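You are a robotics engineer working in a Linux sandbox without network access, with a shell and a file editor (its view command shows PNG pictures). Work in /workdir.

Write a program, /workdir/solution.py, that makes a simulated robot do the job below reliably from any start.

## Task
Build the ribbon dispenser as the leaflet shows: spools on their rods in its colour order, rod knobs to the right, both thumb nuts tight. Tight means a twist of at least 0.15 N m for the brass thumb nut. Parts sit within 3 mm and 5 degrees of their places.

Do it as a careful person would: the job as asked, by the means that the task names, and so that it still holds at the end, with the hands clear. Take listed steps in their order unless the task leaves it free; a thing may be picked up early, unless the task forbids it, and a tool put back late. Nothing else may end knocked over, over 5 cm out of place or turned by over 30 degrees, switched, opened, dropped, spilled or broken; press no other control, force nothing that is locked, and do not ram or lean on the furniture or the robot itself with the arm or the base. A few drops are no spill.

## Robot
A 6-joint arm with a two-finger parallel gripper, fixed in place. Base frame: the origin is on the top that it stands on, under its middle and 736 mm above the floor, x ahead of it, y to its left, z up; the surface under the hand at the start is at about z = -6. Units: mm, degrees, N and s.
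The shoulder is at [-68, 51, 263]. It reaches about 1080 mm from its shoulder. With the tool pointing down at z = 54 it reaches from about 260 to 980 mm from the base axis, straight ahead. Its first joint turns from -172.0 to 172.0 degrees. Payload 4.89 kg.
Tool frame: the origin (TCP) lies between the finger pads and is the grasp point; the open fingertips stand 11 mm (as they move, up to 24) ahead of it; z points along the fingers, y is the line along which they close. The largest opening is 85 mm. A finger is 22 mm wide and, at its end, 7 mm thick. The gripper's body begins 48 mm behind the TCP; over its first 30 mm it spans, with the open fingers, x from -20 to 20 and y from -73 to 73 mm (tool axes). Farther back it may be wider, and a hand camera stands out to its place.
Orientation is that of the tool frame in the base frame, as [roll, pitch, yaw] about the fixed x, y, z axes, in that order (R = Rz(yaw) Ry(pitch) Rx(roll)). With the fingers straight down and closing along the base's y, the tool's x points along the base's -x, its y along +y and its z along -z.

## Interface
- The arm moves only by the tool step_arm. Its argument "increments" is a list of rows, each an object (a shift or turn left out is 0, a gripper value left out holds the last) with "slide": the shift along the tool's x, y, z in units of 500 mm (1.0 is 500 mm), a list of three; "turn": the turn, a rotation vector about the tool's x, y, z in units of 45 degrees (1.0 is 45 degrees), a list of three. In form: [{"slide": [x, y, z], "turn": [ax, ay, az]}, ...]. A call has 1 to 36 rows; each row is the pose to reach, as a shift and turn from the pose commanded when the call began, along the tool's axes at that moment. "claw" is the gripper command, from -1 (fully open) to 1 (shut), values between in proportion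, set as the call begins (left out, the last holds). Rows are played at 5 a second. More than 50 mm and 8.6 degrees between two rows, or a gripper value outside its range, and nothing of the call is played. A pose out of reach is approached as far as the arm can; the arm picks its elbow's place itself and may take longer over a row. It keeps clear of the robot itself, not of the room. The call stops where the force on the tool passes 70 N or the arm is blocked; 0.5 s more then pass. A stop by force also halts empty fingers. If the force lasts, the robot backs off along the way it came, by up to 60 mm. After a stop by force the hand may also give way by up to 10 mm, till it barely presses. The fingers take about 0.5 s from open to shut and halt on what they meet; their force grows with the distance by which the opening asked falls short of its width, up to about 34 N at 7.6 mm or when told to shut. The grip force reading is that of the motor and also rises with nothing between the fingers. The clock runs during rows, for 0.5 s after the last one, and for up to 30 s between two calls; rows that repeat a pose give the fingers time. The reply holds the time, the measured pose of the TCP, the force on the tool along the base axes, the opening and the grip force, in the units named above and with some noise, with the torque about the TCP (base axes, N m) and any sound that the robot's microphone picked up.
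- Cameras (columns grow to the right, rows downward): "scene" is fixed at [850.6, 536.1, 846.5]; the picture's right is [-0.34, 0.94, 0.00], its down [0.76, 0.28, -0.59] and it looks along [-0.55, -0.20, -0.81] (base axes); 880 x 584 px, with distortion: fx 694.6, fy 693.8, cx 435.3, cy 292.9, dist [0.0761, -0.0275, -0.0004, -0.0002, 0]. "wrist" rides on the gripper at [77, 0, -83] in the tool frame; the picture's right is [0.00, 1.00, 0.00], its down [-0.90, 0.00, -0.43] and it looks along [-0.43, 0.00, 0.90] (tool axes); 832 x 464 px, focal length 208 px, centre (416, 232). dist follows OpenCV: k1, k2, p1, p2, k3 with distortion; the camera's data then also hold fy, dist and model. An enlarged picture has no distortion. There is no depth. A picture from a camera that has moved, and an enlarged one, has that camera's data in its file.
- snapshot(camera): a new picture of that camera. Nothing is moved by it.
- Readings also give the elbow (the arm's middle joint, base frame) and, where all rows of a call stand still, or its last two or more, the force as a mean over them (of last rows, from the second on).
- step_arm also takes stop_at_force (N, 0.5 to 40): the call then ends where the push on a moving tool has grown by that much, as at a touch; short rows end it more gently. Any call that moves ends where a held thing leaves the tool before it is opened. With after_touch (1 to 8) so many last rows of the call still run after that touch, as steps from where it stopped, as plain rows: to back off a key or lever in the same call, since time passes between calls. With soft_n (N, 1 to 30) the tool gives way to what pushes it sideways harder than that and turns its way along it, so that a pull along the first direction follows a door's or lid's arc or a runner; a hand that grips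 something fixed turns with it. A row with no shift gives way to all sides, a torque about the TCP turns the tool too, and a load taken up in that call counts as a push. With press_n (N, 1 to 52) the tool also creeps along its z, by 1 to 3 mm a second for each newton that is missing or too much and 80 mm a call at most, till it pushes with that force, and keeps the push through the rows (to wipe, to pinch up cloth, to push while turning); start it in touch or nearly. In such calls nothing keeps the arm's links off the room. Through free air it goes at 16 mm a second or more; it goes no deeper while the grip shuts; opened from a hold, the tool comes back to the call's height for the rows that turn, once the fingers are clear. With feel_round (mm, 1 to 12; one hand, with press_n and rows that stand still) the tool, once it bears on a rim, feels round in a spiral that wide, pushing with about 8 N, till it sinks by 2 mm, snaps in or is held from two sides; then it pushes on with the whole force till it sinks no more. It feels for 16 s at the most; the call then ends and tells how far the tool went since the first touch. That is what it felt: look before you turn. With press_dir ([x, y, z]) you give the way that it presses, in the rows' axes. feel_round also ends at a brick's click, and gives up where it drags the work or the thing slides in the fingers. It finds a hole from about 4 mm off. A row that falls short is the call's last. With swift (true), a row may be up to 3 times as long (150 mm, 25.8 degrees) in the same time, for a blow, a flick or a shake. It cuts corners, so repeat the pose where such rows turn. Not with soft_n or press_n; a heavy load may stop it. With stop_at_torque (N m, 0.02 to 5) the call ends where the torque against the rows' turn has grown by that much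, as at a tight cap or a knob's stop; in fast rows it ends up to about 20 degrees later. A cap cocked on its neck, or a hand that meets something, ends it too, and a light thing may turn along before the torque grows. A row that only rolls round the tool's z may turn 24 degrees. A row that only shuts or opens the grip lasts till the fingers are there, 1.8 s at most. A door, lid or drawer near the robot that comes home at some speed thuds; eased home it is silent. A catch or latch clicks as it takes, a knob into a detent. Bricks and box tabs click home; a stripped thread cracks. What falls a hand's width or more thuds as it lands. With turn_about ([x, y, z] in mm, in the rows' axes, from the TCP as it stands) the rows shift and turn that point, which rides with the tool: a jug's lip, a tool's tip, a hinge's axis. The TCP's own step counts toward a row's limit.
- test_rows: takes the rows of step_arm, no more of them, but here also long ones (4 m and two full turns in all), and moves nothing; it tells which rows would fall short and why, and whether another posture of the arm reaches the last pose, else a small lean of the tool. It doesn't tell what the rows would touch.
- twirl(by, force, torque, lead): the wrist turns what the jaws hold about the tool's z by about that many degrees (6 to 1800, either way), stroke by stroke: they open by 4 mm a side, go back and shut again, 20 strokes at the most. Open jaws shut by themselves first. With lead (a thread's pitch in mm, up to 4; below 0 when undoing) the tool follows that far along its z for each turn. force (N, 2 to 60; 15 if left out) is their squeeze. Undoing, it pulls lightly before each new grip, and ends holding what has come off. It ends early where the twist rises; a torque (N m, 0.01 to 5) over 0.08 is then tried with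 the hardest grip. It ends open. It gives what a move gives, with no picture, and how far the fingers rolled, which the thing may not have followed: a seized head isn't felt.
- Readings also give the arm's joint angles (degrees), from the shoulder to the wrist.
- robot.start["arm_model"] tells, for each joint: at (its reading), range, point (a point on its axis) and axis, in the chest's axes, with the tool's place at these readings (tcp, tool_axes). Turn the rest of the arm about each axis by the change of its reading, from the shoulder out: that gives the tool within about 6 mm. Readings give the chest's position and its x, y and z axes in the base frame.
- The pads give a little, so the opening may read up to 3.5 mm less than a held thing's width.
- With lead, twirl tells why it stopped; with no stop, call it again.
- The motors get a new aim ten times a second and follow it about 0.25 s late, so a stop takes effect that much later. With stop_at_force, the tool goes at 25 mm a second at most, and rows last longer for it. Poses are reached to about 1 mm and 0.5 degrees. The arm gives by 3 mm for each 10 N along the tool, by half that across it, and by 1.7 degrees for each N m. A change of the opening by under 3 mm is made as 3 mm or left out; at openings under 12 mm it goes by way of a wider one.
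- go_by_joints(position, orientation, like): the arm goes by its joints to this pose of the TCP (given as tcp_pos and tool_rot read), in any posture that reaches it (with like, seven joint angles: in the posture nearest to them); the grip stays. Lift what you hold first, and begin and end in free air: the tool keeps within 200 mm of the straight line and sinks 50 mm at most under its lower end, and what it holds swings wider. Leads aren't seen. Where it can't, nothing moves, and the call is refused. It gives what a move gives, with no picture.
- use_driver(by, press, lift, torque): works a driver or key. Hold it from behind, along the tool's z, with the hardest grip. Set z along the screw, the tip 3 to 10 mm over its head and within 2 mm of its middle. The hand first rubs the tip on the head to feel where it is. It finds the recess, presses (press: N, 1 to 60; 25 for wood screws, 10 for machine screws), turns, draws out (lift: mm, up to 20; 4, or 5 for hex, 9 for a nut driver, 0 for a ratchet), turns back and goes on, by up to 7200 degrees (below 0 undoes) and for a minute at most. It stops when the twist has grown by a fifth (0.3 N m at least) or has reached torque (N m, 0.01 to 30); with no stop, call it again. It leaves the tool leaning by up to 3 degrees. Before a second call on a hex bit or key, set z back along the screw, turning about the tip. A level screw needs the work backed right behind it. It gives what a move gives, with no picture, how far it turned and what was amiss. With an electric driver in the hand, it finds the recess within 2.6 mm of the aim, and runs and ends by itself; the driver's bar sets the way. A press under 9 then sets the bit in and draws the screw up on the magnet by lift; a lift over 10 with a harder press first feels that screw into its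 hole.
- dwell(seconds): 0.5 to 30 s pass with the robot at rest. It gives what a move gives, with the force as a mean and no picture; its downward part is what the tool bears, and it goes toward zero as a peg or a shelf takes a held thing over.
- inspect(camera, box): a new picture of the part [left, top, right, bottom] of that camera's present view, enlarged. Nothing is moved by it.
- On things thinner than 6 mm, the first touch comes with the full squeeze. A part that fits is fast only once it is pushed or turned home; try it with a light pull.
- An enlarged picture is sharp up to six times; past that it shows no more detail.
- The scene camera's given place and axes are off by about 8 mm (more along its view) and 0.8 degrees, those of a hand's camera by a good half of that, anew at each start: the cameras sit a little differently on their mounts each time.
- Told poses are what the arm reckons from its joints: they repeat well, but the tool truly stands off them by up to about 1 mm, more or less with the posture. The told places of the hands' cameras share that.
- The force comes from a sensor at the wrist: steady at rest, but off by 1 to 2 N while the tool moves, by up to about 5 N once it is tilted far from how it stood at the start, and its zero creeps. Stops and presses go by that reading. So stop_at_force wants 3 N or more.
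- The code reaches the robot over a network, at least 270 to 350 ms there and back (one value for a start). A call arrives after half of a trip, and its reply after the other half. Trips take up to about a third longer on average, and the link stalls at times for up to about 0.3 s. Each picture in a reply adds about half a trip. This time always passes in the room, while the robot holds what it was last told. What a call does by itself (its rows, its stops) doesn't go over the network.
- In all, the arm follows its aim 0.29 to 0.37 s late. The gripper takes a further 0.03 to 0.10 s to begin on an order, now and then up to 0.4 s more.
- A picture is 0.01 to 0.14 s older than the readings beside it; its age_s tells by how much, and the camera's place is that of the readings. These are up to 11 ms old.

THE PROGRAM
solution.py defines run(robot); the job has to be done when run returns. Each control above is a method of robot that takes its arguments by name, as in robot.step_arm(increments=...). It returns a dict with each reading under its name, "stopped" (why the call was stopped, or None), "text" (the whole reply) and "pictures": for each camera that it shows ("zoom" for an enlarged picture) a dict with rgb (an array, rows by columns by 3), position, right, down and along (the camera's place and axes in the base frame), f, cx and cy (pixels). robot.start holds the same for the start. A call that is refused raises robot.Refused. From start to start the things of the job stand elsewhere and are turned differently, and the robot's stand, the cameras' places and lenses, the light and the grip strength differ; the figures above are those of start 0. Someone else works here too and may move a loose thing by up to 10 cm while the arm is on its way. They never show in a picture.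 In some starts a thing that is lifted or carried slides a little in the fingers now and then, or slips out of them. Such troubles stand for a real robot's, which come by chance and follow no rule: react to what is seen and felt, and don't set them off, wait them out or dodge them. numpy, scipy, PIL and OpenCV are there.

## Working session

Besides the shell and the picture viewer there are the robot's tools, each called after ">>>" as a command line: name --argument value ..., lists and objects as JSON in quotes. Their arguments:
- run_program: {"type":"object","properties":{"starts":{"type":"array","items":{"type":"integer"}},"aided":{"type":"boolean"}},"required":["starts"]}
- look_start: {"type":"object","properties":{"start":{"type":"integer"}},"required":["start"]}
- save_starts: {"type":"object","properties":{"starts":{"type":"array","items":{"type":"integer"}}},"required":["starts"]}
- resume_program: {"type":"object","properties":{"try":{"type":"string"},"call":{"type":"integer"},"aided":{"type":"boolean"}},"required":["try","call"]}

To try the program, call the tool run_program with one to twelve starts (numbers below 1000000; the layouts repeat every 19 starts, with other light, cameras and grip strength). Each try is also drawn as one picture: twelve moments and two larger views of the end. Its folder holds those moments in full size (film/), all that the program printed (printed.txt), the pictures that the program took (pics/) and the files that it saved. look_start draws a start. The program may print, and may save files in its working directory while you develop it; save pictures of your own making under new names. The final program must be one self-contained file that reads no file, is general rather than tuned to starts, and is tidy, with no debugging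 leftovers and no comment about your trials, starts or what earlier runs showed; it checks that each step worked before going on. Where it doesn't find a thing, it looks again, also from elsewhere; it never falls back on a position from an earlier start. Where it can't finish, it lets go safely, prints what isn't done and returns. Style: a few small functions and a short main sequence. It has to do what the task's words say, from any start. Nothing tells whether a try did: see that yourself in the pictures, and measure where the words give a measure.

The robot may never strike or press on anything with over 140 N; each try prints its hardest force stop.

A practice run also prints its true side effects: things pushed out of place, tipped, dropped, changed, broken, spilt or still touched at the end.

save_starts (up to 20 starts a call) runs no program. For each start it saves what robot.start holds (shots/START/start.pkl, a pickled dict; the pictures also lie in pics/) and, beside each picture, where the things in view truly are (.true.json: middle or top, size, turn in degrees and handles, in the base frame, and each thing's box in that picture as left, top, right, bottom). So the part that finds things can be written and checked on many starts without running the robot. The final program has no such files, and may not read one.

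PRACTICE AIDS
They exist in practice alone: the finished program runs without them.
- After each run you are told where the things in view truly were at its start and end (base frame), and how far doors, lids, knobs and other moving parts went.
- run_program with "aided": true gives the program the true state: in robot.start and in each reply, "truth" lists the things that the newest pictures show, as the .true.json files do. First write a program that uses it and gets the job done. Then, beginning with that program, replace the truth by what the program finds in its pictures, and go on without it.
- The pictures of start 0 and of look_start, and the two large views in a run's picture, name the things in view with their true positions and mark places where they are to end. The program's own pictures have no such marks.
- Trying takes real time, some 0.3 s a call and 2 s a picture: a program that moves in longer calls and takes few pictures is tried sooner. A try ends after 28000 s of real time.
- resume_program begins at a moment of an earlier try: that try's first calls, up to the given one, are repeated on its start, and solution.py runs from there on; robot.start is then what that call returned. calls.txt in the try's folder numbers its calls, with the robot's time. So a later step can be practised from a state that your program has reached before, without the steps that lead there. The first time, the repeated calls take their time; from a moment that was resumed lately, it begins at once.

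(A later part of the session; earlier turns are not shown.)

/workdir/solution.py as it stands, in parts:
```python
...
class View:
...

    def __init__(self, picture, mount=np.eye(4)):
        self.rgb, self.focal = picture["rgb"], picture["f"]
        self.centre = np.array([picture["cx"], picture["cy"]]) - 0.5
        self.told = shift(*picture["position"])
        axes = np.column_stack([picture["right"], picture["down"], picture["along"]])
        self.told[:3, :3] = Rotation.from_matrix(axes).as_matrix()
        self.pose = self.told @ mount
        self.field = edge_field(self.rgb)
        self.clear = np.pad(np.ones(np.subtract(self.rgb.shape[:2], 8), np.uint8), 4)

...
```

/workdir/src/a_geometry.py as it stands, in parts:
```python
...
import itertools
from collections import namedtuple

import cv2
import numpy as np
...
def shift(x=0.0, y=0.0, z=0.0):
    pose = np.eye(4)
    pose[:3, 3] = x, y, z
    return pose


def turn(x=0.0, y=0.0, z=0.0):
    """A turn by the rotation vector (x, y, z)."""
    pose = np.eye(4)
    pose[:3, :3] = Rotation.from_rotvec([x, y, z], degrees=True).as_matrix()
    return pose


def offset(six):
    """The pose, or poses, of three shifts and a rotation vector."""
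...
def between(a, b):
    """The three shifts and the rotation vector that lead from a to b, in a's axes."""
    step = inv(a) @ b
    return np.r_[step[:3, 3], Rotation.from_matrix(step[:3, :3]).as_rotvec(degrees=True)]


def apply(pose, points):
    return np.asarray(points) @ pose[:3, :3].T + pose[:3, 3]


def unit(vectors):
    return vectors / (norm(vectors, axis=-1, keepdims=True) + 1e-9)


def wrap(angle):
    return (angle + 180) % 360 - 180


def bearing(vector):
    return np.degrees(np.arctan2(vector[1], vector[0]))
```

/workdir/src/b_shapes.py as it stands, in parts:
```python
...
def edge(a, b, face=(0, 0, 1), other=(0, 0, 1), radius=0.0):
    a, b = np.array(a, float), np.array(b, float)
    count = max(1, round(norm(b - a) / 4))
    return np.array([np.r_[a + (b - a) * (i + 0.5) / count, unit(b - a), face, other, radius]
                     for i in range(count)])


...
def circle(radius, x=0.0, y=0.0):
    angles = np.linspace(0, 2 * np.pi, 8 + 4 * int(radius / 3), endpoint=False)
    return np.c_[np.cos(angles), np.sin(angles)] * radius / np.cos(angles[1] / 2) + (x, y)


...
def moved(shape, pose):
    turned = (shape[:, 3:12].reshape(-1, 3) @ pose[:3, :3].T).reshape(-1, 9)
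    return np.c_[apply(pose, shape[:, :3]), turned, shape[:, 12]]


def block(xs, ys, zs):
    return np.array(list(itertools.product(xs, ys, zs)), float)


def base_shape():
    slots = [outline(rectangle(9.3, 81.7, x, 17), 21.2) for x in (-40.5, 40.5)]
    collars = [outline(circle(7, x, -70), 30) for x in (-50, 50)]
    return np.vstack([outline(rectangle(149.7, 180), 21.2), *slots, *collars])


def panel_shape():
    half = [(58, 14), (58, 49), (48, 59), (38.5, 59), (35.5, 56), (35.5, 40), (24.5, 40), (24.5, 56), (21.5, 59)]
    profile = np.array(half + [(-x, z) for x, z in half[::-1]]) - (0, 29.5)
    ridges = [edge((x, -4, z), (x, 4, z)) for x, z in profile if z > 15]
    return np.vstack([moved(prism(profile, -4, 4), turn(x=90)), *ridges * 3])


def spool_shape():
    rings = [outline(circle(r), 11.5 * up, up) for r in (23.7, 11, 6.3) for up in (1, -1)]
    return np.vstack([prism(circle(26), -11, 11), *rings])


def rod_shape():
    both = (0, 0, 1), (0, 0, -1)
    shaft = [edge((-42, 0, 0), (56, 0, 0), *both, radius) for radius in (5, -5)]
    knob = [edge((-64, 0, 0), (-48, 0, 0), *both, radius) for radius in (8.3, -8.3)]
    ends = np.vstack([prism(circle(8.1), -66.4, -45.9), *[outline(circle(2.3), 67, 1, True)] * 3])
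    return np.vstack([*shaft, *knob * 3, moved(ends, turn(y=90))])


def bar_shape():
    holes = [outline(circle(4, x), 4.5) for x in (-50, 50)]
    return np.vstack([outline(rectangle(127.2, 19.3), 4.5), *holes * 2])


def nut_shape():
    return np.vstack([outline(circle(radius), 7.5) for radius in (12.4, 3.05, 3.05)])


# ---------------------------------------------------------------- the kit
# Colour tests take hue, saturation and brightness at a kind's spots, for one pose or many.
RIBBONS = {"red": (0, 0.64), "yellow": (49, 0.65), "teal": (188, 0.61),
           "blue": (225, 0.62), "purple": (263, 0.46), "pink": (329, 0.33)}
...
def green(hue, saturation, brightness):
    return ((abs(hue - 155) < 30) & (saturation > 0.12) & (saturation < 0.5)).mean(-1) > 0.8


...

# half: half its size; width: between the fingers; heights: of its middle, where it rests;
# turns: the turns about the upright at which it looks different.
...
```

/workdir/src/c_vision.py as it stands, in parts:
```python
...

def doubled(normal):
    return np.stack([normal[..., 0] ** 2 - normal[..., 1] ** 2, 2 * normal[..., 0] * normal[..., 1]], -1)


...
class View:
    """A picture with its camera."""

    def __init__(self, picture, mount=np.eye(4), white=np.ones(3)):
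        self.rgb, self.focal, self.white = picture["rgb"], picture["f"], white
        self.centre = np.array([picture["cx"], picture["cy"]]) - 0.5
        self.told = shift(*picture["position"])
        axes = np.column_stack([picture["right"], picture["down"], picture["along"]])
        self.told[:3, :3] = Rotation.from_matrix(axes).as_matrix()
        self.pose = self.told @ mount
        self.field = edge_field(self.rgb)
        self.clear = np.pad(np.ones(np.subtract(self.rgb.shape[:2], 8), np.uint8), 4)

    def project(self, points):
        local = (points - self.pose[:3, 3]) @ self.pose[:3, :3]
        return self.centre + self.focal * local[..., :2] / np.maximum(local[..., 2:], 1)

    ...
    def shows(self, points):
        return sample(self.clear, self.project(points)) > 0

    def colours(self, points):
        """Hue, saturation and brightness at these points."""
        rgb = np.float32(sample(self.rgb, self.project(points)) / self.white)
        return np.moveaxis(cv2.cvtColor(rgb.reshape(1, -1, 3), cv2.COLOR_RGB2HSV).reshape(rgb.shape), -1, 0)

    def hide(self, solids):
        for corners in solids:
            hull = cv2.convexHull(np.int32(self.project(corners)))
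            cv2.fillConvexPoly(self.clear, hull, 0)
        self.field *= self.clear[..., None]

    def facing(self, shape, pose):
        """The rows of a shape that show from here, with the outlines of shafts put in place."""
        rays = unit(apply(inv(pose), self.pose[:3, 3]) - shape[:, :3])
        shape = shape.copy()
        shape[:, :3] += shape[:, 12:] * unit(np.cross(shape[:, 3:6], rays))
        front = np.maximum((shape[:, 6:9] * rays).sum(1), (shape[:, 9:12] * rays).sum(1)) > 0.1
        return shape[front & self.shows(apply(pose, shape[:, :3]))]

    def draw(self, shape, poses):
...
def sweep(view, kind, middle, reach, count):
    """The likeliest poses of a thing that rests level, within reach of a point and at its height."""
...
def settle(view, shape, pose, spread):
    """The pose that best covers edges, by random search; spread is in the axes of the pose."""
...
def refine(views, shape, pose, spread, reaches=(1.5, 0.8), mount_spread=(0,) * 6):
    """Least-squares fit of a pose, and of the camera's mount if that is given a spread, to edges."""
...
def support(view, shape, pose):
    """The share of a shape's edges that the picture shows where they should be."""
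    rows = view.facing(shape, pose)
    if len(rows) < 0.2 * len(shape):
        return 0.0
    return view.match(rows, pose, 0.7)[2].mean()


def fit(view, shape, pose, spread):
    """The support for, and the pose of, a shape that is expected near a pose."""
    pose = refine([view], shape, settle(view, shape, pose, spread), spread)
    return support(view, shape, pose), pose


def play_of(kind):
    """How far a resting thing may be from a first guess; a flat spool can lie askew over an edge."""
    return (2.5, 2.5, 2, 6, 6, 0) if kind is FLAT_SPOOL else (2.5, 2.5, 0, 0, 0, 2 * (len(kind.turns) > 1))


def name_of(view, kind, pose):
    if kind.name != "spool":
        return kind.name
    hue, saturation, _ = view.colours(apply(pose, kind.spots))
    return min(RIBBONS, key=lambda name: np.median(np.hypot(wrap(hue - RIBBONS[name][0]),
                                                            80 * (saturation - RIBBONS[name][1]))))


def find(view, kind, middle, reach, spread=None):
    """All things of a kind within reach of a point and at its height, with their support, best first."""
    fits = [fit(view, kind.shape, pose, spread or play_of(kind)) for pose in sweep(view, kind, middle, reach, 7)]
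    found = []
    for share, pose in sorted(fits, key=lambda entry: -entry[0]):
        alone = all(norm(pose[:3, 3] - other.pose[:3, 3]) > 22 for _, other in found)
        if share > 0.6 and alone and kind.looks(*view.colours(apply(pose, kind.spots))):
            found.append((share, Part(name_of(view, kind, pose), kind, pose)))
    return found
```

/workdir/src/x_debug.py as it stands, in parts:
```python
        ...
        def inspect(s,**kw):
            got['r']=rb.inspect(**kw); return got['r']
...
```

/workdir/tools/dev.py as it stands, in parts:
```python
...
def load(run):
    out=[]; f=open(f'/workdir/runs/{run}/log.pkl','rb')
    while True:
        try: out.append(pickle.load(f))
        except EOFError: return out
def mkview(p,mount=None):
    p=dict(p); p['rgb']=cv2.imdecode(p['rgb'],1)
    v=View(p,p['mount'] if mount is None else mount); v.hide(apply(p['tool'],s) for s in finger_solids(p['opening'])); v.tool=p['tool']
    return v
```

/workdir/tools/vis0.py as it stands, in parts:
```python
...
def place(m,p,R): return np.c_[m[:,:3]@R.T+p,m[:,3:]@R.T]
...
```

View /tmp/m.png

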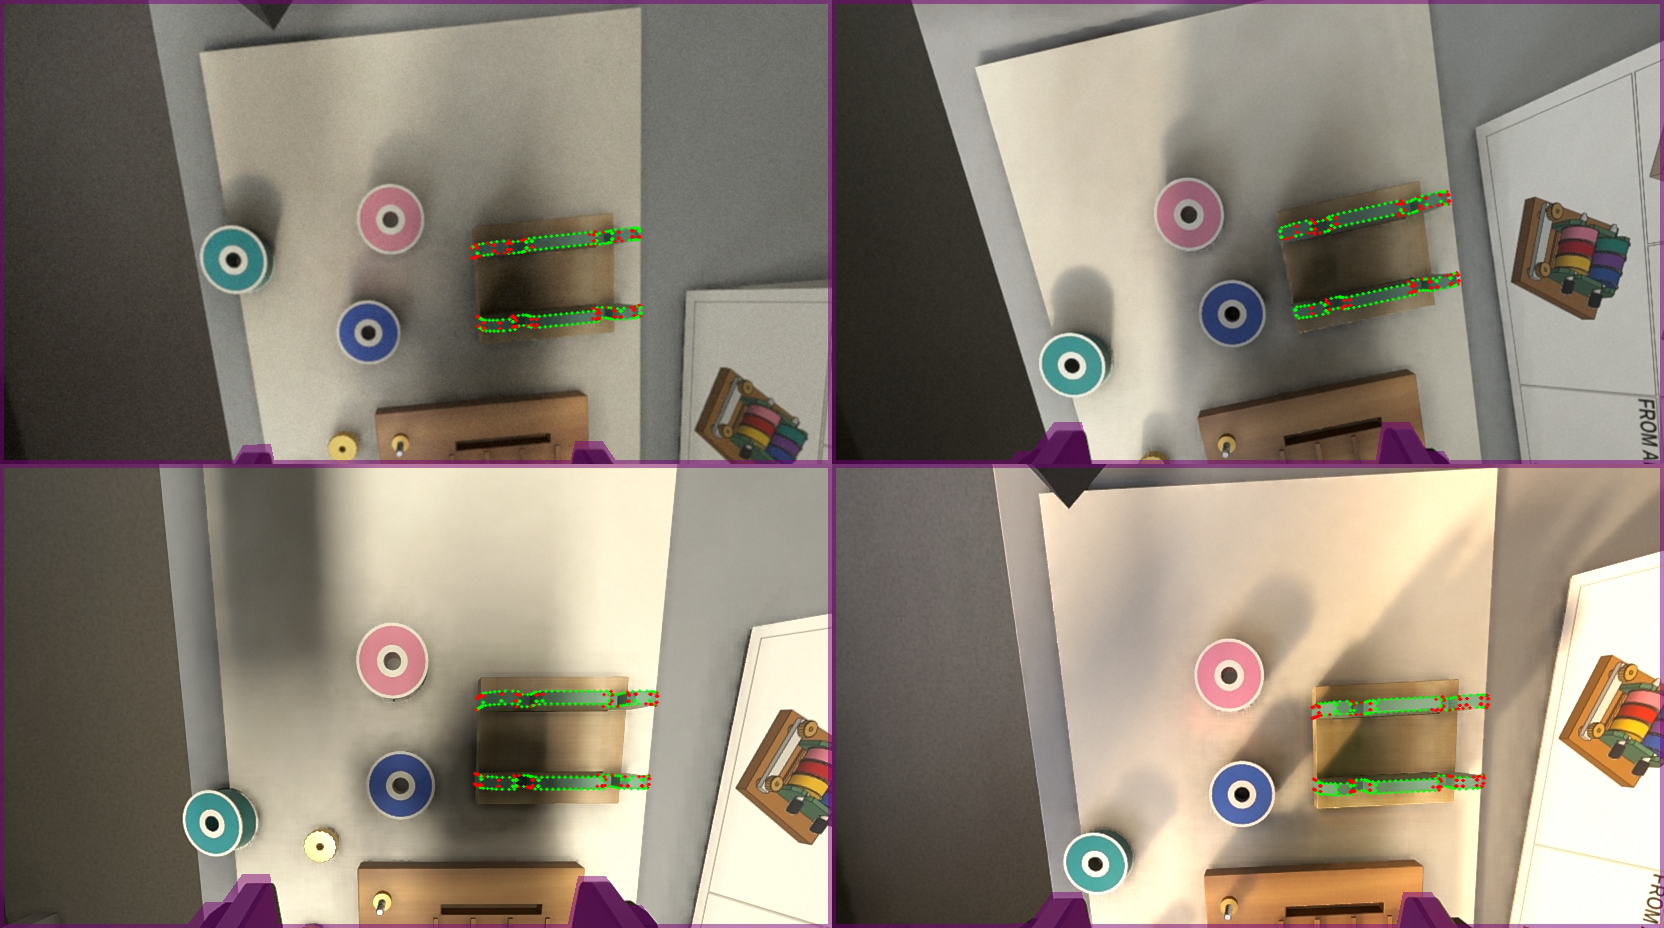

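```bash
cd /workdir && for r in 011 012 013 014; do echo "== $r"; sed -n '/^def run/,$p' runs/${r}_start1/solution.py; done; tail -42 runs/014_start1/printed.txt | cut -c1-170; grep -h -B1 'fix' runs/012_start1/printed.txt | cut -c1-90 | head -24
```

```text
== 011
def run(robot):
    a=Arm(robot); B=[400,230,560,336]
    a.move(a.p+[0,0,40])
    a.move(a.w(-150,-80,170),a.ori(135))
    spool(a,(-230,-59.6),-23.5,-13,lean=-15)
    a.move(a.w(100,-80,170),a.ori(135))
    spool(a,(235,-74),0,-13,lean=-15,spot=(235,-140))
    a.move(a.w(100,-80,170),a.ori(135))
    spool(a,(135,-160),23.5,-13,lean=-15,spot=(235,-140))
    a.save()
== 012
def run(robot):
    a=Arm(robot); B=[400,230,560,336]
    a.move(a.p+[0,0,40])
    a.move(a.w(-150,-80,170),a.ori(135))
    spool(a,(-230,-59.6),-23.5,-13,lean=-15)
    a.move(a.w(100,-80,170),a.ori(135))
    spool(a,(235,-74),0,-13,lean=-15,spot=(235,-140))
    a.move(a.w(100,-80,170),a.ori(135))
    spool(a,(135,-160),23.5,-13,lean=-15,spot=(235,-140))
    a.save()
== 013
def run(robot):
    a=Arm(robot); B=[350,230,530,350]
    a.move(a.w(150,0,170),a.ori(135))
    R=a.ori(90); p=a.w(254.6,55.1,35)
    a.move(p+[0,0,50],R,op=34); a.move(p,R,step=15,hold=2); a.move(op=0,hold=1); a.move(p+[0,0,90])
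    R=a.ori(180); q=a.w(0,-70,35+18)
    a.move(q+[0,0,80],R); a.move(q+[0,0,26],R,hold=2,step=20); a.shot([216,100,616,464]); a.truth('bar',box=B)
    a.move(q+[0,0,-5],R,step=1.5,stop_at_force=5,tag='bar'); a.truth('bar',box=B)
    a.move(op=28,hold=1); a.move(a.p+[0,0,60])
    R=a.ori(270); p=a.w(61.1,-133.6,24+5)
    a.move(p+[0,0,70],R,op=45); a.move(p,R,step=15,hold=2); a.move(op=0,hold=1); a.move(p+[0,0,80]); a.shot([316,230,516,400])
    q=a.w(50,-70,29+50)
    a.move(q+[0,0,30]); a.move(q+[0,0,4],step=10,hold=2); a.shot([316,230,516,400])
    a.move(q+[0,0,-8],step=1,stop_at_force=4,tag='nut'); a.truth('nut',box=B)
    a.last=robot.twirl(by=720,force=15,torque=0.2,lead=1.0); print(a.last['text']); a.rep(); a.truth(' ',box=B)
    a.last=robot.twirl(by=1800,force=15,torque=0.2,lead=1.0); print(a.last['text']); a.rep(); a.truth(' ',box=B)
    print([k for k in a.last])
    a.save()
== 014
def run(robot):
    a=Arm(robot); B=[350,230,530,350]
    a.move(a.w(150,0,170),a.ori(135))
    R=a.ori(90); p=a.w(254.6,55.1,35)
    a.move(p+[0,0,50],R,op=34); a.move(p,R,step=15,hold=2); a.move(op=0,hold=1); a.move(p+[0,0,90])
    R=a.ori(180); q=a.w(0,-70,35+18)
    a.move(q+[0,0,80],R); a.move(q+[0,0,26],R,hold=2,step=20)
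    a.move(q+[0,0,-5],R,step=1.5,stop_at_force=5,tag='bar')
    a.move(op=28,hold=1); a.move(a.p+[0,0,60])
    R=a.ori(315); p=a.w(61.1,-133.6,24+6)
    a.move(p+[0,0,70],R,op=45); a.move(p,R,step=15,hold=2); a.move(op=0,hold=1); a.move(p+[0,0,80])
    q=a.w(50,-70,30+50)
    a.move(q+[0,0,30]); a.move(q+[0,0,4],step=10,hold=2)
    a.move(q+[0,0,-8],step=1,stop_at_force=4,tag='nut'); a.truth('nut',box=B)
    for i in range(11):
        r=roll(a,270,15,0.75,stop_at_torque=0.1)
        a.truth('nut',box=B)
        if r['stopped']: break
        a.move(op=31); roll(a,-270,24); a.move(op=0)
    a.truth('base',box=B)
    for i in range(6): roll(a,2,2,hold=2)
    a.truth('base',box=B)
    a.move(op=31); a.move(a.p+[0,0,60])
    a.save()
 n1+0 at [ 50.16 -69.75  71.4 ] err [ 0.01 -0.14 -0.2 ] [ 0.07 -0.35 -0.2 ] F [ 1.08 -1.05  0.4 ] T [0.16 0.16 0.01] op 31.1 0.1 False t 590.0 ['mean force: [1.17, -0.01,
roll -270 j6 -139.9 at [ 50.16 -69.75  71.1 ] err [ 0.01 -0.14 -0.5 ] [-0.14 -0.14 -0.1 ] F [ 1.12 -0.34 -0.1 ] T [0.05 0.18 0.  ] op 31.1 0.0 False t 593.4 ['stops so fa
 n1+0 at [ 50.08 -69.82  71.2 ] err [-0.06 -0.2  -0.4 ] [-0.14 -0.14 -0.2 ] F [ 0.12 -0.43  0.3 ] T [0.03 0.08 0.  ] op 25.2 37.9 False t 594.8 ['mean force: [0.82, -0.06
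roll 270 j6 129.9 at [ 50.   -70.03  70.4 ] err [-0.14 -0.41 -0.45] [ 0.14 -0.14 -0.1 ] F [ 0.68 -0.6   0.4 ] T [0.09 0.14 0.02] op 25.2 37.3 False t 601.4 ['stops so far
shot 5
   TRUE brass thumb nut [ 49.58 -70.01  48.8 ] -15.0 0 [40.8 55.8]
 n1+0 at [ 50.   -70.03  70.3 ] err [-0.14 -0.41 -0.55] [ 0.14 -0.14 -0.  ] F [ 0.3  -0.94  0.2 ] T [0.15 0.08 0.01] op 31.1 0.2 False t 603.3 ['mean force: [0.87, -0.35,
roll -270 j6 -139.9 at [ 49.87 -69.88  70.4 ] err [-0.27 -0.26 -0.45] [-0.14 -0.14 -0.1 ] F [ 1.17 -0.56 -0.3 ] T [0.09 0.17 0.  ] op 31.1 0.0 False t 606.7 ['stops so fa
 n1+0 at [ 50.01 -69.89  70.5 ] err [-0.13 -0.27 -0.35] [-0.14 -0.14 -0.3 ] F [ 1.26 -0.35  0.3 ] T [ 0.08  0.15 -0.01] op 26.2 37.5 False t 608.0 ['mean force: [1.13, 0.
roll 270 j6 129.7 at [ 49.99 -70.17  69.8 ] err [-0.14 -0.55 -0.3 ] [ 0.14 -0.28  0.1 ] F [ 0.23 -1.    0.4 ] T [0.15 0.06 0.02] op 26.2 37.9 False t 613.9 ['stops so far
shot 6
   TRUE brass thumb nut [ 49.58 -70.01  47.8 ] 75.0 0 [40.8 55.8]
 n1+0 at [ 49.99 -70.17  69.8 ] err [-0.14 -0.55 -0.3 ] [ 0.14 -0.28  0.2 ] F [ 0.46 -0.66  0.2 ] T [0.1  0.09 0.  ] op 31.1 0.2 False t 615.9 ['mean force: [0.83, -0.3, 
roll -270 j6 -140.2 at [ 49.93 -70.1   69.8 ] err [-0.21 -0.48 -0.3 ] [-0.14 -0.14  0.1 ] F [ 0.33 -0.51  0.2 ] T [0.09 0.07 0.  ] op 31.1 0.0 False t 619.3 ['stops so fa
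 n1+0 at [ 49.93 -70.1   69.9 ] err [-0.21 -0.48 -0.2 ] [-0.14 -0.14 -0.  ] F [ 0.45 -0.94  0.8 ] T [ 0.13  0.13 -0.01] op 25.2 37.8 False t 620.7 ['mean force: [0.76, -0
roll 270 j6 130.0 at [ 49.85 -70.16  69.1 ] err [-0.28 -0.54 -0.25] [ 0.14 -0.14 -0.2 ] F [0.36 0.05 1.  ] T [-0.    0.09  0.04] op 25.2 37.6 False t 626.1 ['stops so far
shot 7
   TRUE brass thumb nut [ 49.58 -70.01  46.8 ] 165.0 0 [39.8 54.8]
 n1+0 at [ 49.85 -70.16  69.1 ] err [-0.28 -0.54 -0.25] [ 0.21 -0.21 -0.2 ] F [ 0.42 -0.02  0.4 ] T [0.01 0.08 0.01] op 31.1 0.0 False t 628.2 ['mean force: [0.21, 0.43, 
roll -270 j6 -140.2 at [ 49.72 -70.01  68.6 ] err [-0.41 -0.39 -0.75] [0.14 0.   0.1 ] F [ 1.01 -0.97  0.  ] T [0.14 0.16 0.  ] op 31.1 0.1 False t 631.5 ['stops so far: 
 n1+0 at [ 49.79 -69.95  68.8 ] err [-0.34 -0.33 -0.55] [ 0.21 -0.07 -0.1 ] F [ 1.4  -0.36  0.  ] T [0.14 0.15 0.02] op 26.2 37.4 False t 633.0 ['mean force: [1.16, 0.54,
roll 270 j6 129.9 at [ 49.64 -70.22  68.  ] err [-0.49 -0.6  -0.6 ] [ 0.   -0.14 -0.  ] F [ 0.59 -0.95 -0.3 ] T [0.13 0.   0.09] op 26.2 38.1 False t 637.6 ['stops so far
shot 8
   TRUE brass thumb nut [ 49.58 -70.01  46.8 ] -105.0 0 [38.8 53.8]
 n1+0 at [ 49.64 -70.22  67.9 ] err [-0.49 -0.6  -0.7 ] [ 0.   -0.14 -0.  ] F [ 0.65 -1.03 -0.1 ] T [0.15 0.11 0.01] op 31.1 0.1 False t 639.5 ['mean force: [1.03, 0.1, -
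roll -270 j6 -140.3 at [ 49.64 -70.22  68.3 ] err [-0.49 -0.6  -0.3 ] [ 0.07 -0.07  0.2 ] F [ 0.68 -0.46  0.5 ] T [0.07 0.12 0.01] op 31.1 0.0 False t 642.9 ['stops so fa
 n1+0 at [ 49.56 -70.29  68.4 ] err [-0.56 -0.67 -0.2 ] [ 0.07 -0.07 -0.  ] F [ 0.88 -0.82  1.9 ] T [0.09 0.41 0.  ] op 25.2 37.5 False t 644.6 ['mean force: [0.93, 0.27,
roll 270 j6 -137.7 at [ 49.56 -70.29  68.4 ] err [-0.56 -0.67  0.55] [ -0.45  -0.1  -92.5 ] F [-0.13 -1.06  0.9 ] T [ 0.04 -0.02 -0.12] op 25.2 37.7 True t 645.8 ['stops 
shot 9
   TRUE brass thumb nut [ 49.58 -70.01  46.8 ] -107.0 0 [38.8 53.8]
shot 10
   TRUE dispenser base [ 0.13 -0.15 24.8 ] 48.0 0 [-0.2 49.8]
roll 2 j6 -136.3 at [ 49.56 -70.29  68.4 ] err [0. 0. 0.] [ 0.01 -0.    0.6 ] F [ 1.81 -0.52  0.6 ] T [0.06 0.08 0.15] op 25.2 37.8 False t 648.5 ['mean force: [0.7, 0.07
roll 2 j6 -134.4 at [ 49.56 -70.29  68.4 ] err [0. 0. 0.] [ 0.02 -0.    0.7 ] F [ 1.32 -0.42  1.  ] T [0.02 0.43 0.09] op 25.2 37.5 False t 650.1 ['mean force: [1.38, 0.6
roll 2 j6 -132.6 at [ 49.56 -70.29  68.4 ] err [0. 0. 0.] [ 0.03 -0.    0.9 ] F [ 1.72 -0.87  0.  ] T [0.1  0.12 0.18] op 25.2 37.7 False t 651.7 ['mean force: [1.15, 0.3
roll 2 j6 -130.6 at [ 49.56 -70.29  68.4 ] err [0. 0. 0.] [ 0.04 -0.    0.9 ] F [ 1.49 -0.01  2.  ] T [-0.02  0.52  0.19] op 25.2 37.6 False t 653.3 ['mean force: [1.2, 1
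roll 2 j6 -128.6 at [ 49.56 -70.29  68.4 ] err [0. 0. 0.] [ 0.1  -0.09  0.9 ] F [ 1.43 -1.    0.  ] T [0.13 0.02 0.26] op 25.2 37.3 False t 654.9 ['mean force: [1.31, -0.
roll 2 j6 -126.8 at [ 49.56 -70.29  68.4 ] err [0. 0. 0.] [ 0.11 -0.09  1.1 ] F [ 0.24 -0.86  0.8 ] T [ 0.12 -0.13  0.25] op 25.2 37.6 False t 656.5 ['mean force: [0.94, 
shot 11
   TRUE dispenser base [ 0.13 -0.15 24.8 ] 48.0 0 [-0.2 49.8]
 n1+0 at [ 49.56 -70.29  68.3 ] err [ 0.   0.  -0.1] [ 0.11 -0.09  0.4 ] F [ 0.52 -0.88  0.1 ] T [0.15 0.09 0.02] op 31.1 0.1 False t 658.4 ['mean force: [1.1, -0.33, 0.5
 n2+0 at [ 49.28 -70.27 128.9 ] err [-0.28  0.01  0.5 ] [ 0.02 -0.15  0.4 ] F [ 0.89 -0.54  0.2 ] T [ 0.09  0.16 -0.01] op 31.1 0.0 False t 659.8 ['stops so far: 1, the h
 n3+2 at [-179.66 -151.81   41.5 ] err [ 0.34  0.49 -0.04] [0.2 0.2 0.1] F [0.16 0.28 0.  
  fix n1+1 at [-179.99 -152.65   41.6 ] err [0.28 0.04 0.03] [0.2 0.2 0.1] F [0.57 0.11 0.
--
 n1+2 at [-22.63 -17.01 118.7 ] err [ 0.87  0.01 -0.31] [ 0.3  0.1 -0.2] F [ 0.91 -0.12  0
  fix n1+1 at [-24.06 -17.36 118.7 ] err [ 0.13 -0.33 -0.55] [ 0.3  0.1 -0.2] F [ 1.26 -0.
  fix n1+1 at [-23.8  -16.45 119.7 ] err [-0.06  0.3   0.2 ] [ 0.3  0.1 -0.2] F [ 0.28 -0.
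  fix n1+1 at [-22.7  -17.08 118.8 ] err [ 0.8   0.13 -0.14] [ 0.3  0.1 -0.2] F [ 1.39 -0.
--
 n3+2 at [ 234.97 -141.26   42.2 ] err [-0.03  1.04  0.66] [-0.5  0.1  0.3] F [ 1.62 -0.16
  fix n1+1 at [ 234.91 -142.53   42.3 ] err [-0.12  0.61  1.29] [-0.5  0.1  0.3] F [ 0.79 
  fix n1+1 at [ 235.19 -142.54   41.2 ] err [0.09 0.41 0.81] [-0.5  0.1  0.3] F [1.42 0.07
--
 n1+2 at [ -0.07 -16.21 119.4 ] err [-0.07  0.81  0.39] [-0.4  0.1  0.3] F [ 1.12 -0.2   0
  fix n1+1 at [ -0.07 -16.21 119.5 ] err [-0.13  1.46  0.81] [-0.4  0.1  0.3] F [ 0.97 -0.
  fix n1+1 at [  0.06 -17.71 118.4 ] err [-0.05  0.61  0.1 ] [-0.4  0.1  0.3] F [0.65 0.32
  fix n1+1 at [ -0.88 -16.81 119.1 ] err [-0.94  0.96  0.32] [-0.4  0.1  0.3] F [ 1.03 -0.
--
 n1+2 at [ 23.29 -17.65 119.3 ] err [-0.21 -0.63  0.29] [ 0.1  0.1 -0.1] F [ 1.12 -0.2   0
  fix n1+1 at [ 23.98 -16.62 119.4 ] err [ 0.32 -0.1   0.63] [ 0.1  0.1 -0.1] F [ 0.95 -0.
  fix n1+1 at [ 23.23 -17.43 118.4 ] err [-0.05 -0.59 -0.06] [ 0.1  0.1 -0.1] F [ 1.23 -0.
  fix n1+1 at [ 23.37 -17.58 119.  ] err [-0.13 -1.07  0.06] [ 0.1  0.1 -0.1] F [ 1.2  -0.
```

```bash
cd /workdir && python3 - <<'E'
import cv2
im=cv2.imread('shots/3/pics/000_wrist.png'); im2=cv2.imread('shots/0/pics/000_wrist.png')
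import numpy as np
cv2.imwrite('/tmp/m.png',np.hstack([im,im2]))
E
```

```text
(no output)
```

View /tmp/m.png

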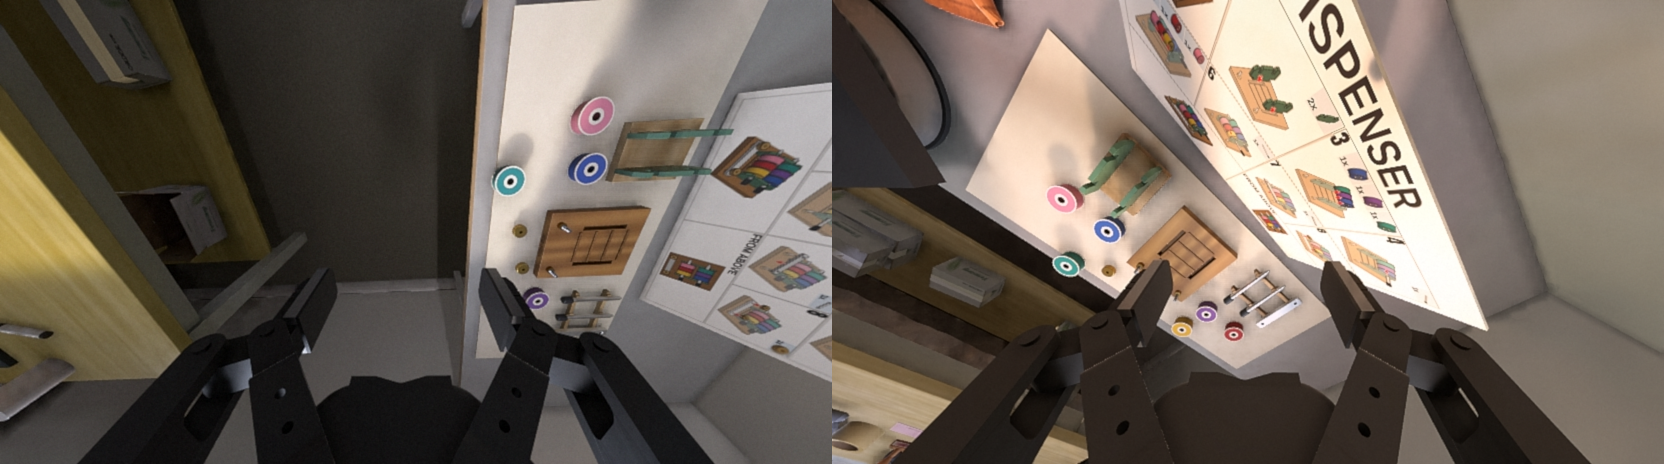

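```bash
cd /workdir && grep -l "cal.pkl','wb'" /tmp/*.py | xargs cat; sed -n '/^def roll/,/^def run/p' runs/014_start1/solution.py; grep -h -o "test_rows.*" -r runs/*/solution.py | head -3; python3 - <<'E'
import pickle
s=pickle.load(open('/workdir/shots/1/start.pkl','rb')); print(s.keys())
exec(open('/workdir/tools/dev.py').read())
L=load('016_start2'); print(L[6]['truth'][:3])
E
tail -3 runs/014_start1/printed.txt; nproc
```

```text
exec(open('/workdir/tools/dev.py').read())
B=base_shape(); ims=[]; CAL={}
K={'panel':(panel_shape(),-29.5,90),'spool rod':(rod_shape(),0,-90),'ribbon':(spool_shape(),0,0),'bar':(bar_shape(),0,0),'nut':(nut_shape(),0,0)}
for s in (2,3,5,11,13,15,16,18):
    L=load(f'016_start{s}'); T=true_frame(s); t=time.time()
    V=[mkview(p) for p in L[:5]]; Q=[]
    for v in V:
        c=[]
        for q in sweep(v,B,T@shift(10,10,5),60,(-4,0,4),3):
            q=settle(v,B,q,(5,5,8,0,0,1.5)); c.append(refine([v],B,q,(5,5,6,1,1,2),(3,1.5)))
        Q.append(max(c,key=lambda q:support(v,B,q)))
    u=np.array([support(v,B,q) for v,q in zip(V,Q)])
    A=np.vstack([np.c_[np.eye(3),-v.pose[:3,:3]] for v in V]); x=np.linalg.lstsq(A,np.concatenate([q[:3,3] for q in Q]),rcond=None)[0]
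    V=[mkview(p,shift(*x[3:])) for p in L[:5]]
    q=refine(V,B,shift(*x[:3])@turn(z=bearing(Q[0][:,0])),(5,5,5,0,0,2),(4,2,1,0.7),(5,5,5,1,1,1))
    m=inv(V[0].told)@V[0].pose; CAL[s]=(m,q)
    print(s,u,'mount',between(np.eye(4),m),'base',between(T,q)[[0,1,2,5]],np.array([support(v,B,q) for v in V]),round(time.time()-t,1))
    out=[]
    for p in L[8:]:
        v=mkview(p,m); th=min(p['truth'],key=lambda t:norm(v.project(np.array(t['centre'],float))-(416,232)))
        k=[k for k in K if k in th['name']]
        if not k: continue
        S,dz,dy=K[k[0]]; P=shift(*th['centre'])@turn(z=th['yaw']+dy)@shift(z=dz); a=0 if k[0] in('ribbon','nut') else 1; b=6*(k[0]=='ribbon')
        r=refine([v],S,settle(v,S,P,(2,2,1,b,b,a)),(2,2,1,b,b,a))
        out.append(f"{th['name'][:6]} {support(v,S,r):.2f} {(T[:3,:3].T@(r-P)[:3,3]).round(1)}")
        if s in (11,18) and th['name'][:4] not in('pink','yell'): ims.append(overlay(v,[(S,r)])[:,216:616])
    print('   ',*out)
pickle.dump(CAL,open('/tmp/cal.pkl','wb'))
mont(ims,5)
def roll(a,deg,per,sink=0,hold=0,**kw):
    n=int(np.ceil(abs(deg)/per))
    rows=[{'slide':[0,0,sink*k/n/500],'turn':[0,0,deg*k/n/45]} for k in list(range(1,n+1))+[n]*hold]
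    R0=a.R
    a.last=a.r.step_arm(increments=rows,**kw)
    a.p=a.p+a.R[:,2]*sink; a.R=a.R@Rz(deg)
    a.rep(f'roll {deg} j6 {a.last["joint angles"][6]}')
    if a.last['stopped']: a.p,a.R=pose(a.last)
    return a.last
def run(robot):
test_rows(increments=[{'slide':[0,0,0.1]},{'slide':[0,-1.9,0]},{'slide':[0,1.0,0.4]}]); print(r)
test_rows(increments=[{'slide':[0,0,0.1]},{'slide':[0,0.1,0]}]); print(r)
test_rows(increments=[{'slide':[0,0,0.1]},{'slide':[0,-1.9,0]},{'slide':[0,1.0,0.4]}]); print(r)
dict_keys(['stopped', 'text', 'time', 'tcp_pos', 'tool_rot', 'ft_force', 'ft_torque', 'opening', 'finger_force', 'joint angles', 'elbow', 'chest position', 'chest axes', 'pictures', 'arm_model'])
[{'name': 'green side panel', 'centre': [134.0, 360.0, 36.0], 'size': [8.0, 116.0, 59.0], 'yaw': 43.0, 'tilt': 0, 'foot_top_z': [7.0, 66.0]}, {'name': 'green side panel', 'centre': [174.0, 397.0, 36.0], 'size': [8.0, 116.0, 59.0], 'yaw': 43.0, 'tilt': 0, 'foot_top_z': [7.0, 66.0]}, {'name': 'spool rod', 'centre': [391.0, 588.0, 22.0], 'size': [17.0, 17.0, 134.0], 'yaw': -137.0, 'tilt': 90, 'foot_top_z': [12.0, 32.0]}]
   TRUE dispenser base [ 0.13 -0.15 24.8 ] 48.0 0 [-0.2 49.8]
 n1+0 at [ 49.56 -70.29  68.3 ] err [ 0.   0.  -0.1] [ 0.11 -0.09  0.4 ] F [ 0.52 -0.88  0.1 ] T [0.15 0.09 0.02] op 31.1 0.1 False t 658.4 ['mean force: [1.1, -0.33, 0.58]', 'stops so far: 1, the hardest at 100 N']
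 n2+0 at [ 49.28 -70.27 128.9 ] err [-0.28  0.01  0.5 ] [ 0.02 -0.15  0.4 ] F [ 0.89 -0.54  0.2 ] T [ 0.09  0.16 -0.01] op 31.1 0.0 False t 659.8 ['stops so far: 1, the hardest at 100 N']
2
```

```bash
cd /workdir && python3 - <<'E'
import re
b=open('src/b_shapes.py').read()
head=b[:b.index('# ---------------------------------------------------------------- the kit')]
head=head.replace('''def base_shape():''','''def distances(points, pose, half):
    """How far points lie outside a solid: a box, or a cylinder where two of its half sizes are equal."""
    local = abs(apply(inv(pose), points))
    pair = [axis for axis in range(3) if half.count(half[axis]) == 2]
    if pair:
        local[..., pair] = norm(local[..., pair], axis=-1, keepdims=True)
    return (local - half).max(-1)


def base_shape():''')
hand='''# ---------------------------------------------------------------- the hand

def pointing(heading, lean=0.0):
    """Fingers down, camera towards heading; a positive lean tips the hand away from the camera's side."""
    return turn(z=heading) @ turn(x=180) @ turn(y=lean)


def fingertip(opening):
    """How far the fingertips stand ahead of the TCP."""
    return np.sqrt(57.15 ** 2 - (opening / 2 - 6) ** 2) - 33


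def finger_solids(opening):
    """The corners of the pads, fingers and links, in the tool frame."""
    half, tip = opening / 2, fingertip(opening)
    pad = block((-11, 11), (half, half + 7.5), (tip - 38, tip))
    finger = block((-8, 8), (half, half + 14), (tip - 48, tip - 9))
    links = np.vstack([block((-19.5, 19.5), (half, half + 31), (tip - 56, tip - 38)),
                       block((-19.5, 19.5), (6, 45 + half * 0.65), (-85,))])
    return [solid * (1, side, 1) for solid in (pad, finger, links) for side in (1, -1)]


def hand_points(opening):
    """Points all over the fingers, the hand's body, its camera and the wrist, in the tool frame."""
    rest = [block((-38, 38), (-38, 38), (-78, -125)), block((-55, -33), (-18, 18), (-85, -122)),
            block((64, 98), (-12, 12), (-85, -118)), block((-50, 50), (-50, 50), (-125, -200, -290))]
    return np.vstack([np.linspace(a, b, 5) for solid in finger_solids(opening) + rest
                      for a, b in itertools.combinations(solid, 2)])


'''
kit=b[b.index('# ---------------------------------------------------------------- the kit'):b.index('# half: half its size')]
kit=kit.replace("(abs(hue - 155) < 30)","(abs(hue - 148) < 32)")
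kit+='''@dataclass(eq=False)
class Kind:
    """What is known of one kind of part. Its frame lies in its middle, x along it and z up."""
    name: str
    shape: np.ndarray
    half: tuple                 # half its size
    height: float               # of its middle, where it rests
    turns: range                # the turns about the upright at which it looks different
    spots: np.ndarray           # where its colours are read
    looks: object               # the test of those colours
    support: float = 0.6        # the share of its edges that a picture has to show
    grip: np.ndarray = None     # the tool's pose when it is held
    opening: float = None       # of the fingers on their way to it
    rack: tuple = None          # half the size of the rack under it


Part = namedtuple("Part", "name kind pose")

BASE = Kind("base", base_shape(), (75, 90, 22), 0, range(0, 360, 4), block((0,), (0,), (22,)), any_colour)
PANEL = Kind("panel", panel_shape(), (58, 4, 29.5), 31.5, range(0, 180, 4),
             block((-45, -15, 0, 15, 45), (0,), (27,)), green, support=0.42,
             grip=shift(z=29.5) @ pointing(0), opening=30, rack=(50, 15, 16))
FLAT_SPOOL = Kind("spool", spool_shape(), (26, 26, 11), 11, range(1), block((-12, 12), (-12, 12), (11,)), coloured,
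                  grip=shift(z=-8) @ pointing(0, 45) @ shift(11, 0, -fingertip(52)), opening=68)
SPOOL = Kind("spool", moved(spool_shape(), turn(y=90)), (11, 26, 26), 26, range(0, 180, 10),
             block((-5, 5), (-8, 0, 8), (22,)), coloured,
             grip=shift(z=fingertip(52) - 6) @ pointing(0), opening=68)
ROD = Kind("rod", rod_shape(), (67, 8.5, 8.5), 17, range(0, 360, 4),
           np.vstack([block((-62, -56, -50), (-5, 5), (3,)), block((-75, -60, -45), (-16, 16), (0,)),
                      block(range(-35, 60, 12), (0,), (2,))]), steel_with_knob,
           grip=shift(-56) @ pointing(0, 20) @ shift(-3, 0, 8 - fingertip(17)), opening=32, rack=(45, 28, 20))
BAR = Kind("bar", bar_shape(), (64, 10, 4.5), 16.5, range(0, 180, 4), block((-36, -12, 12, 36), (-5, 5), (4.5,)), steel,
           grip=shift(z=18) @ pointing(0), opening=34, rack=(45, 28, 20))
NUT = Kind("nut", nut_shape(), (13, 13, 7.5), 7.5, range(1), block((0,), (0,), (7.5,)), any_colour,
           grip=shift(z=22.5) @ pointing(0), opening=42)
LOOSE_KINDS = PANEL, FLAT_SPOOL, SPOOL, ROD, BAR, NUT
'''
open('src/b_shapes.py','w').write(head+hand+kit)

a=open('src/a_geometry.py').read()
a=a.replace("from collections import namedtuple\n","from collections import namedtuple\nfrom dataclasses import dataclass\n")
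a+='''

def apart(a, b):
    """The level distance between two poses."""
    return norm(a[:2, 3] - b[:2, 3])
'''
open('src/a_geometry.py','w').write(a)

c=open('src/c_vision.py').read()
c=c.replace('''    def __init__(self, picture, mount=np.eye(4), white=np.ones(3)):
        self.rgb, self.focal, self.white = picture["rgb"], picture["f"], white
''','''    def __init__(self, picture, mount=np.eye(4)):
        self.rgb, self.focal, self.white = picture["rgb"], picture["f"], white_of(picture["rgb"])
''').replace('''np.uint8), 4)

''','''np.uint8), 4)
        self.screens = []

''').replace('''def doubled(''','''def white_of(rgb):
    """The tint of most of a picture."""
    pixels = np.float32(rgb[::8, ::8].reshape(-1, 3))
    pixels = np.vstack([pixels[(pixels.max(1) < 250) & (pixels.min(1) > 60)], np.ones(3)])
    return np.median(pixels / pixels.mean(1, keepdims=True), 0)


def doubled(''').replace('''        return shape[front & self.shows(apply(pose, shape[:, :3]))]
''','''        front &= self.shows(apply(pose, shape[:, :3]))
        lines = apply(pose, shape[:, None, :3] + np.arange(2, 130, 4)[:, None] * rays[:, None])
        for screen, half in self.screens:
            if apart(screen, pose) > 10:
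                front &= distances(lines, screen, half).min(1) > 0
        return shape[front]
''')
c=c[:c.index('def play_of(')]+'''def play_of(kind):
    """How far a resting thing may be from a first guess; a flat spool can lie askew over an edge."""
    if kind is FLAT_SPOOL:
        return 2.5, 2.5, 2, 6, 6, 0
    return 2.5, 2.5, 0, 0, 0, kind.turns.step // 2


def name_of(view, kind, pose):
    if kind.name != "spool":
        return kind.name
    hue, saturation, _ = view.colours(apply(pose, kind.spots))
    return min(RIBBONS, key=lambda name: np.median(np.hypot(wrap(hue - RIBBONS[name][0]),
                                                            80 * (saturation - RIBBONS[name][1]))))


def find_parts(view, ground, reach):
    """All parts that rest within reach of a point on the board."""
    fits = [(*fit(view, kind.shape, pose, play_of(kind)), kind) for kind in LOOSE_KINDS
            for pose in sweep(view, kind, ground + (0, 0, kind.height), reach, 6)]
    found = []
    for share, pose, kind in sorted(fits, key=lambda entry: -entry[0]):
        alone = all(apart(pose, other.pose) > 22 for other in found)
        if share > kind.support and alone and kind.looks(*view.colours(apply(pose, kind.spots))):
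            found.append(Part(name_of(view, kind, pose), kind, pose))
    return found


def find_base(view, ground, reach, spread):
    """The support for, and the pose of, the dispenser's base within reach of a point on the board."""
    poses = [refine([view], BASE.shape, settle(view, BASE.shape, pose, spread), spread, (3, 1.5))
             for pose in sweep(view, BASE, ground, reach, 4)]
    return max(((support(view, BASE.shape, pose), pose) for pose in poses),
               key=lambda entry: entry[0], default=(0, None))
'''
open('src/c_vision.py','w').write(c)
E
cat > src/d_arm.py <<'E'


# ---------------------------------------------------------------- the arm

FIRST_AXIS, WRIST_OFFSET = np.array([60.0, 0.0]), 134.0


class Trouble(Exception):
    """A step has not worked."""


def homeward(pose):
    """The heading at which the last joint stands in the middle of its range, at a pose's place."""
    outward = pose[:2, 3] - FIRST_AXIS
    return bearing(outward) + 180 - np.degrees(np.arcsin(WRIST_OFFSET / max(norm(outward), WRIST_OFFSET)))


def heading_and_tilt(pose):
    """A tool pose's heading, counted from where the last joint is centred, and its tilt as a rotation vector."""
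    axis = np.cross((0, 0, -1), pose[:3, 2])
    tilt = unit(axis) * np.degrees(np.arctan2(norm(axis), -pose[2, 2]))
    home = homeward(pose)
    return np.r_[home + wrap(bearing((turn(*-tilt) @ pose)[:, 0]) - home), tilt]


def line_of_poses(start, goal, step):
    a, b = (np.r_[pose[:3, 3], heading_and_tilt(pose)] for pose in (start, goal))
    count = int(max(norm(b[:3] - a[:3]) / step, (abs(b[3] - a[3]) + norm(b[4:] - a[4:])) / 8.4)) + 1
    return [shift(*p[:3]) @ turn(*p[4:]) @ pointing(p[3]) for p in np.linspace(a, b, count + 1)[1:]]


def rows_of(steps):
    return [{"slide": (step[:3] / 500).tolist(), "turn": (step[3:] / 45).tolist()} for step in steps]


class Arm:
    """Moves to poses given in the base frame and takes pictures with the hand's camera."""

    def __init__(self, robot):
        self.robot, self.reply = robot, robot.start
        self.aim = self.pose
        self.lens = View(robot.start["pictures"]["wrist"])
        self.camera, self.mount = inv(self.pose) @ self.lens.told, np.eye(4)

    @property
    def pose(self):
        pose = shift(*self.reply["tcp_pos"])
        pose[:3, :3] = Rotation.from_euler("xyz", self.reply["tool_rot"], degrees=True).as_matrix()
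        return pose

    @property
    def opening(self):
        return self.reply["opening"]

    def can_reach(self, goal):
        steps = [between(self.aim, pose) for pose in line_of_poses(self.aim, goal, 45)[::-4][::-1]]
        return "every row is in reach" in self.robot.test_rows(increments=rows_of(steps))["text"]

    def play(self, steps, opening=None, **options):
        """Plays shifts and turns from the present aim; tells whether something stopped them."""
        if opening is not None:
            options["claw"] = 1 - 2 * opening / 85
        self.reply = self.robot.step_arm(increments=rows_of(steps), **options)
        short = "out of reach" in self.reply["text"]
        self.aim = self.pose if short or self.reply["stopped"] else self.aim @ offset(steps[-1])
        if short:
            raise Trouble("a pose is out of reach")
        return bool(self.reply["stopped"])

    def go(self, *goals, step=45.0, **options):
        """Goes through goals on straight lines and comes to rest; tells whether something stopped it."""
        poses = [pose for start, goal in zip((self.aim, *goals), goals)
                 for pose in line_of_poses(start, goal, step) + [goal]] + [goals[-1]]
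        while poses:
            steps = [between(self.aim, pose) for pose in poses[:36]]
            steps = list(itertools.takewhile(lambda six: norm(six[3:]) < 170, steps))
            if self.play(steps, **options):
                return True
            poses = poses[len(steps):]
        error = between(self.aim, self.pose)
        self.aim = self.aim @ offset(error if norm(error[:3]) > 1.5 else error / 2)
        return False

    def move(self, *goals, **options):
        """Goes through goals that should be free."""
        if self.go(*goals, **options):
            raise Trouble("the hand met something on its way")

    def move_exactly(self, goal, **options):
        """Goes to a goal gently, and once more while the joints have come to rest beside it."""
        for _ in range(4):
            self.move(goal, step=5, stop_at_force=5, **options)
            if norm(between(goal, self.pose)[:3]) < 0.7:
                return

    def grip(self, opening):
        self.play(np.zeros((2, 6)), opening)

    def look(self, middle, reach):
        """An enlarged picture of what lies within reach of a pose."""
        self.lens.pose = self.pose @ self.camera @ self.mount
        corners = self.lens.project(middle[:3, 3] + np.pad(circle(reach), ((0, 0), (0, 1))))
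        size = np.array(self.lens.rgb.shape[1::-1])
        low = np.clip(corners.min(0), 0, size - 80)
        high = np.clip(corners.max(0), low + 80, size)
        reply = self.robot.inspect(camera="wrist", box=[int(value) for value in (*low, *high)])
        view = View(reply["pictures"]["zoom"], self.mount)
        view.hide(apply(self.pose, solid) for solid in finger_solids(self.opening))
        return view
E
cat > /tmp/t3.py <<'E'
exec(open('/workdir/tools/dev.py').read())
CAL=pickle.load(open('/tmp/cal.pkl','rb')); ims=[]
for s in (2,3,5,11,13,15,16,18):
    L=load(f'016_start{s}'); m,T=CAL[s]; T=T@shift(z=0.8); V=[mkview(p,m) for p in L[:8]]
    out={}; t=time.time()
    for v,(x,y) in zip(V[5:8],((-190,-40),(0,-100),(190,-40))):
        for p in find_parts(v,apply(T,(x,y,0)),180):
            k=p.kind; u=support(v,k.shape,p.pose)
            d=between(T,p.pose); out.setdefault(p.name,[]).append(f'{u:.2f}({d[0]:.0f},{d[1]:.0f}'+(f',{d[5]:.0f})' if len(k.turns)>1 else ')'))
    print(s,f'{time.time()-t:.1f}',*[k+' '+' '.join(o) for k,o in out.items()])
E
python3 /tmp/t3.py
```

```text
2 7.8 pink 1.00(-230,-61) nut 1.00(-44,-123) 1.00(-43,-122) 0.98(8,-171) teal 0.90(-211,-187) blue 0.86(-144,-87) 0.89(-147,-87) panel 0.53(-200,58,90) 0.48(-145,59,90) purple 0.83(143,-74) 1.00(139,-75) yellow 0.81(109,-150) 0.85(107,-153) red 1.00(235,-75) bar 0.97(255,56,90) rod 0.89(145,52,90) 0.80(199,52,90)
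3 8.5 blue 0.94(-150,-43) 0.90(-154,-44) pink 0.94(-231,-60) teal 0.92(-136,-179) 0.90(-136,-177) panel 0.56(-200,60,90) 0.55(-145,60,90) yellow 0.93(137,-161) 0.87(136,-160) nut 0.92(55,-119) 0.92(-35,-139) 0.85(55,-120) purple 0.83(139,-75) 0.98(141,-75) rod 0.79(144,51,90) 0.91(144,50,90) 0.78(199,50,90) red 0.98(235,-75) bar 0.93(255,55,90)
5 6.6 pink 1.00(-231,-57) nut 1.00(-91,-117) 1.00(-8,-133) 0.98(-93,-120) teal 0.92(-111,-195) 0.86(-112,-198) blue 0.84(-140,-52) 0.92(-140,-55) panel 0.60(-201,63,90) 0.59(-145,63,90) yellow 0.96(136,-161) 0.83(135,-162) purple 0.77(138,-75) 0.98(138,-78) red 0.96(218,-73) bar 0.96(254,52,90) rod 0.86(144,49,90) 0.85(199,48,90)
11 7.0 pink 1.00(-229,-61) teal 0.92(-87,-180) 0.97(-90,-179) blue 0.90(-139,-55) 0.85(-140,-56) panel 0.55(-145,60,90) 0.50(-200,59,90) nut 1.00(-0,-144) 0.90(53,-125) 0.94(53,-125) yellow 0.93(135,-160) 0.90(136,-160) purple 0.83(139,-76) 1.00(140,-76) red 1.00(236,-76) bar 0.98(255,54,90) rod 0.91(145,50,90) 0.80(200,50,90)
13 6.9 pink 1.00(-230,-59) blue 0.89(-140,-54) 0.93(-139,-55) teal 0.83(-126,-146) 0.91(-126,-146) panel 0.53(-200,61,90) nut 1.00(13,-143) 0.98(64,-143) 0.94(13,-144) 0.92(64,-144) purple 0.90(138,-75) 1.00(140,-76) rod 0.85(144,52,90) 0.89(145,51,90) red 0.99(207,-68) bar 0.90(255,54,90) yellow 0.85(136,-160)
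15 6.4 pink 0.99(-231,-59) nut 0.98(-47,-132) 0.98(68,-170) 0.85(-48,-133) 0.85(69,-171) blue 0.96(-149,-66) teal 0.88(-120,-202) 0.91(-120,-204) panel 0.57(-145,61,90) 0.50(-200,62,90) yellow 0.86(133,-159) 0.90(135,-161) purple 0.85(138,-75) 0.97(138,-77) rod 0.83(143,51,90) 0.80(199,50,90) 0.74(144,50,90) red 0.99(222,-99) bar 0.78(255,53,90)
16 6.7 pink 1.00(-231,-60) teal 0.90(-132,-202) 0.88(-131,-201) blue 0.80(-133,-92) 0.83(-132,-92) panel 0.60(-145,60,90) 0.58(-200,60,90) nut 1.00(-13,-148) 1.00(35,-150) 0.92(35,-150) yellow 0.88(96,-173) 0.81(98,-173) rod 0.85(144,51,90) 0.87(144,51,90) 0.80(199,51,90) purple 0.83(139,-75) 0.96(139,-75) bar 0.97(255,55,90) red 0.95(235,-75)
18 6.3 pink 0.99(-230,-60) nut 0.87(-67,-174) 1.00(62,-158) 0.94(-67,-174) 0.94(63,-158) teal 0.83(-139,-164) 0.80(-137,-161) blue 0.78(-143,-70) 0.82(-141,-70) panel 0.65(-200,60,90) purple 0.78(139,-75) 0.89(139,-75) yellow 0.69(135,-160) 0.85(136,-159) bar 0.89(255,55,90) red 0.80(219,-92) rod 0.72(199,52,90) 0.66(145,52,90)
```

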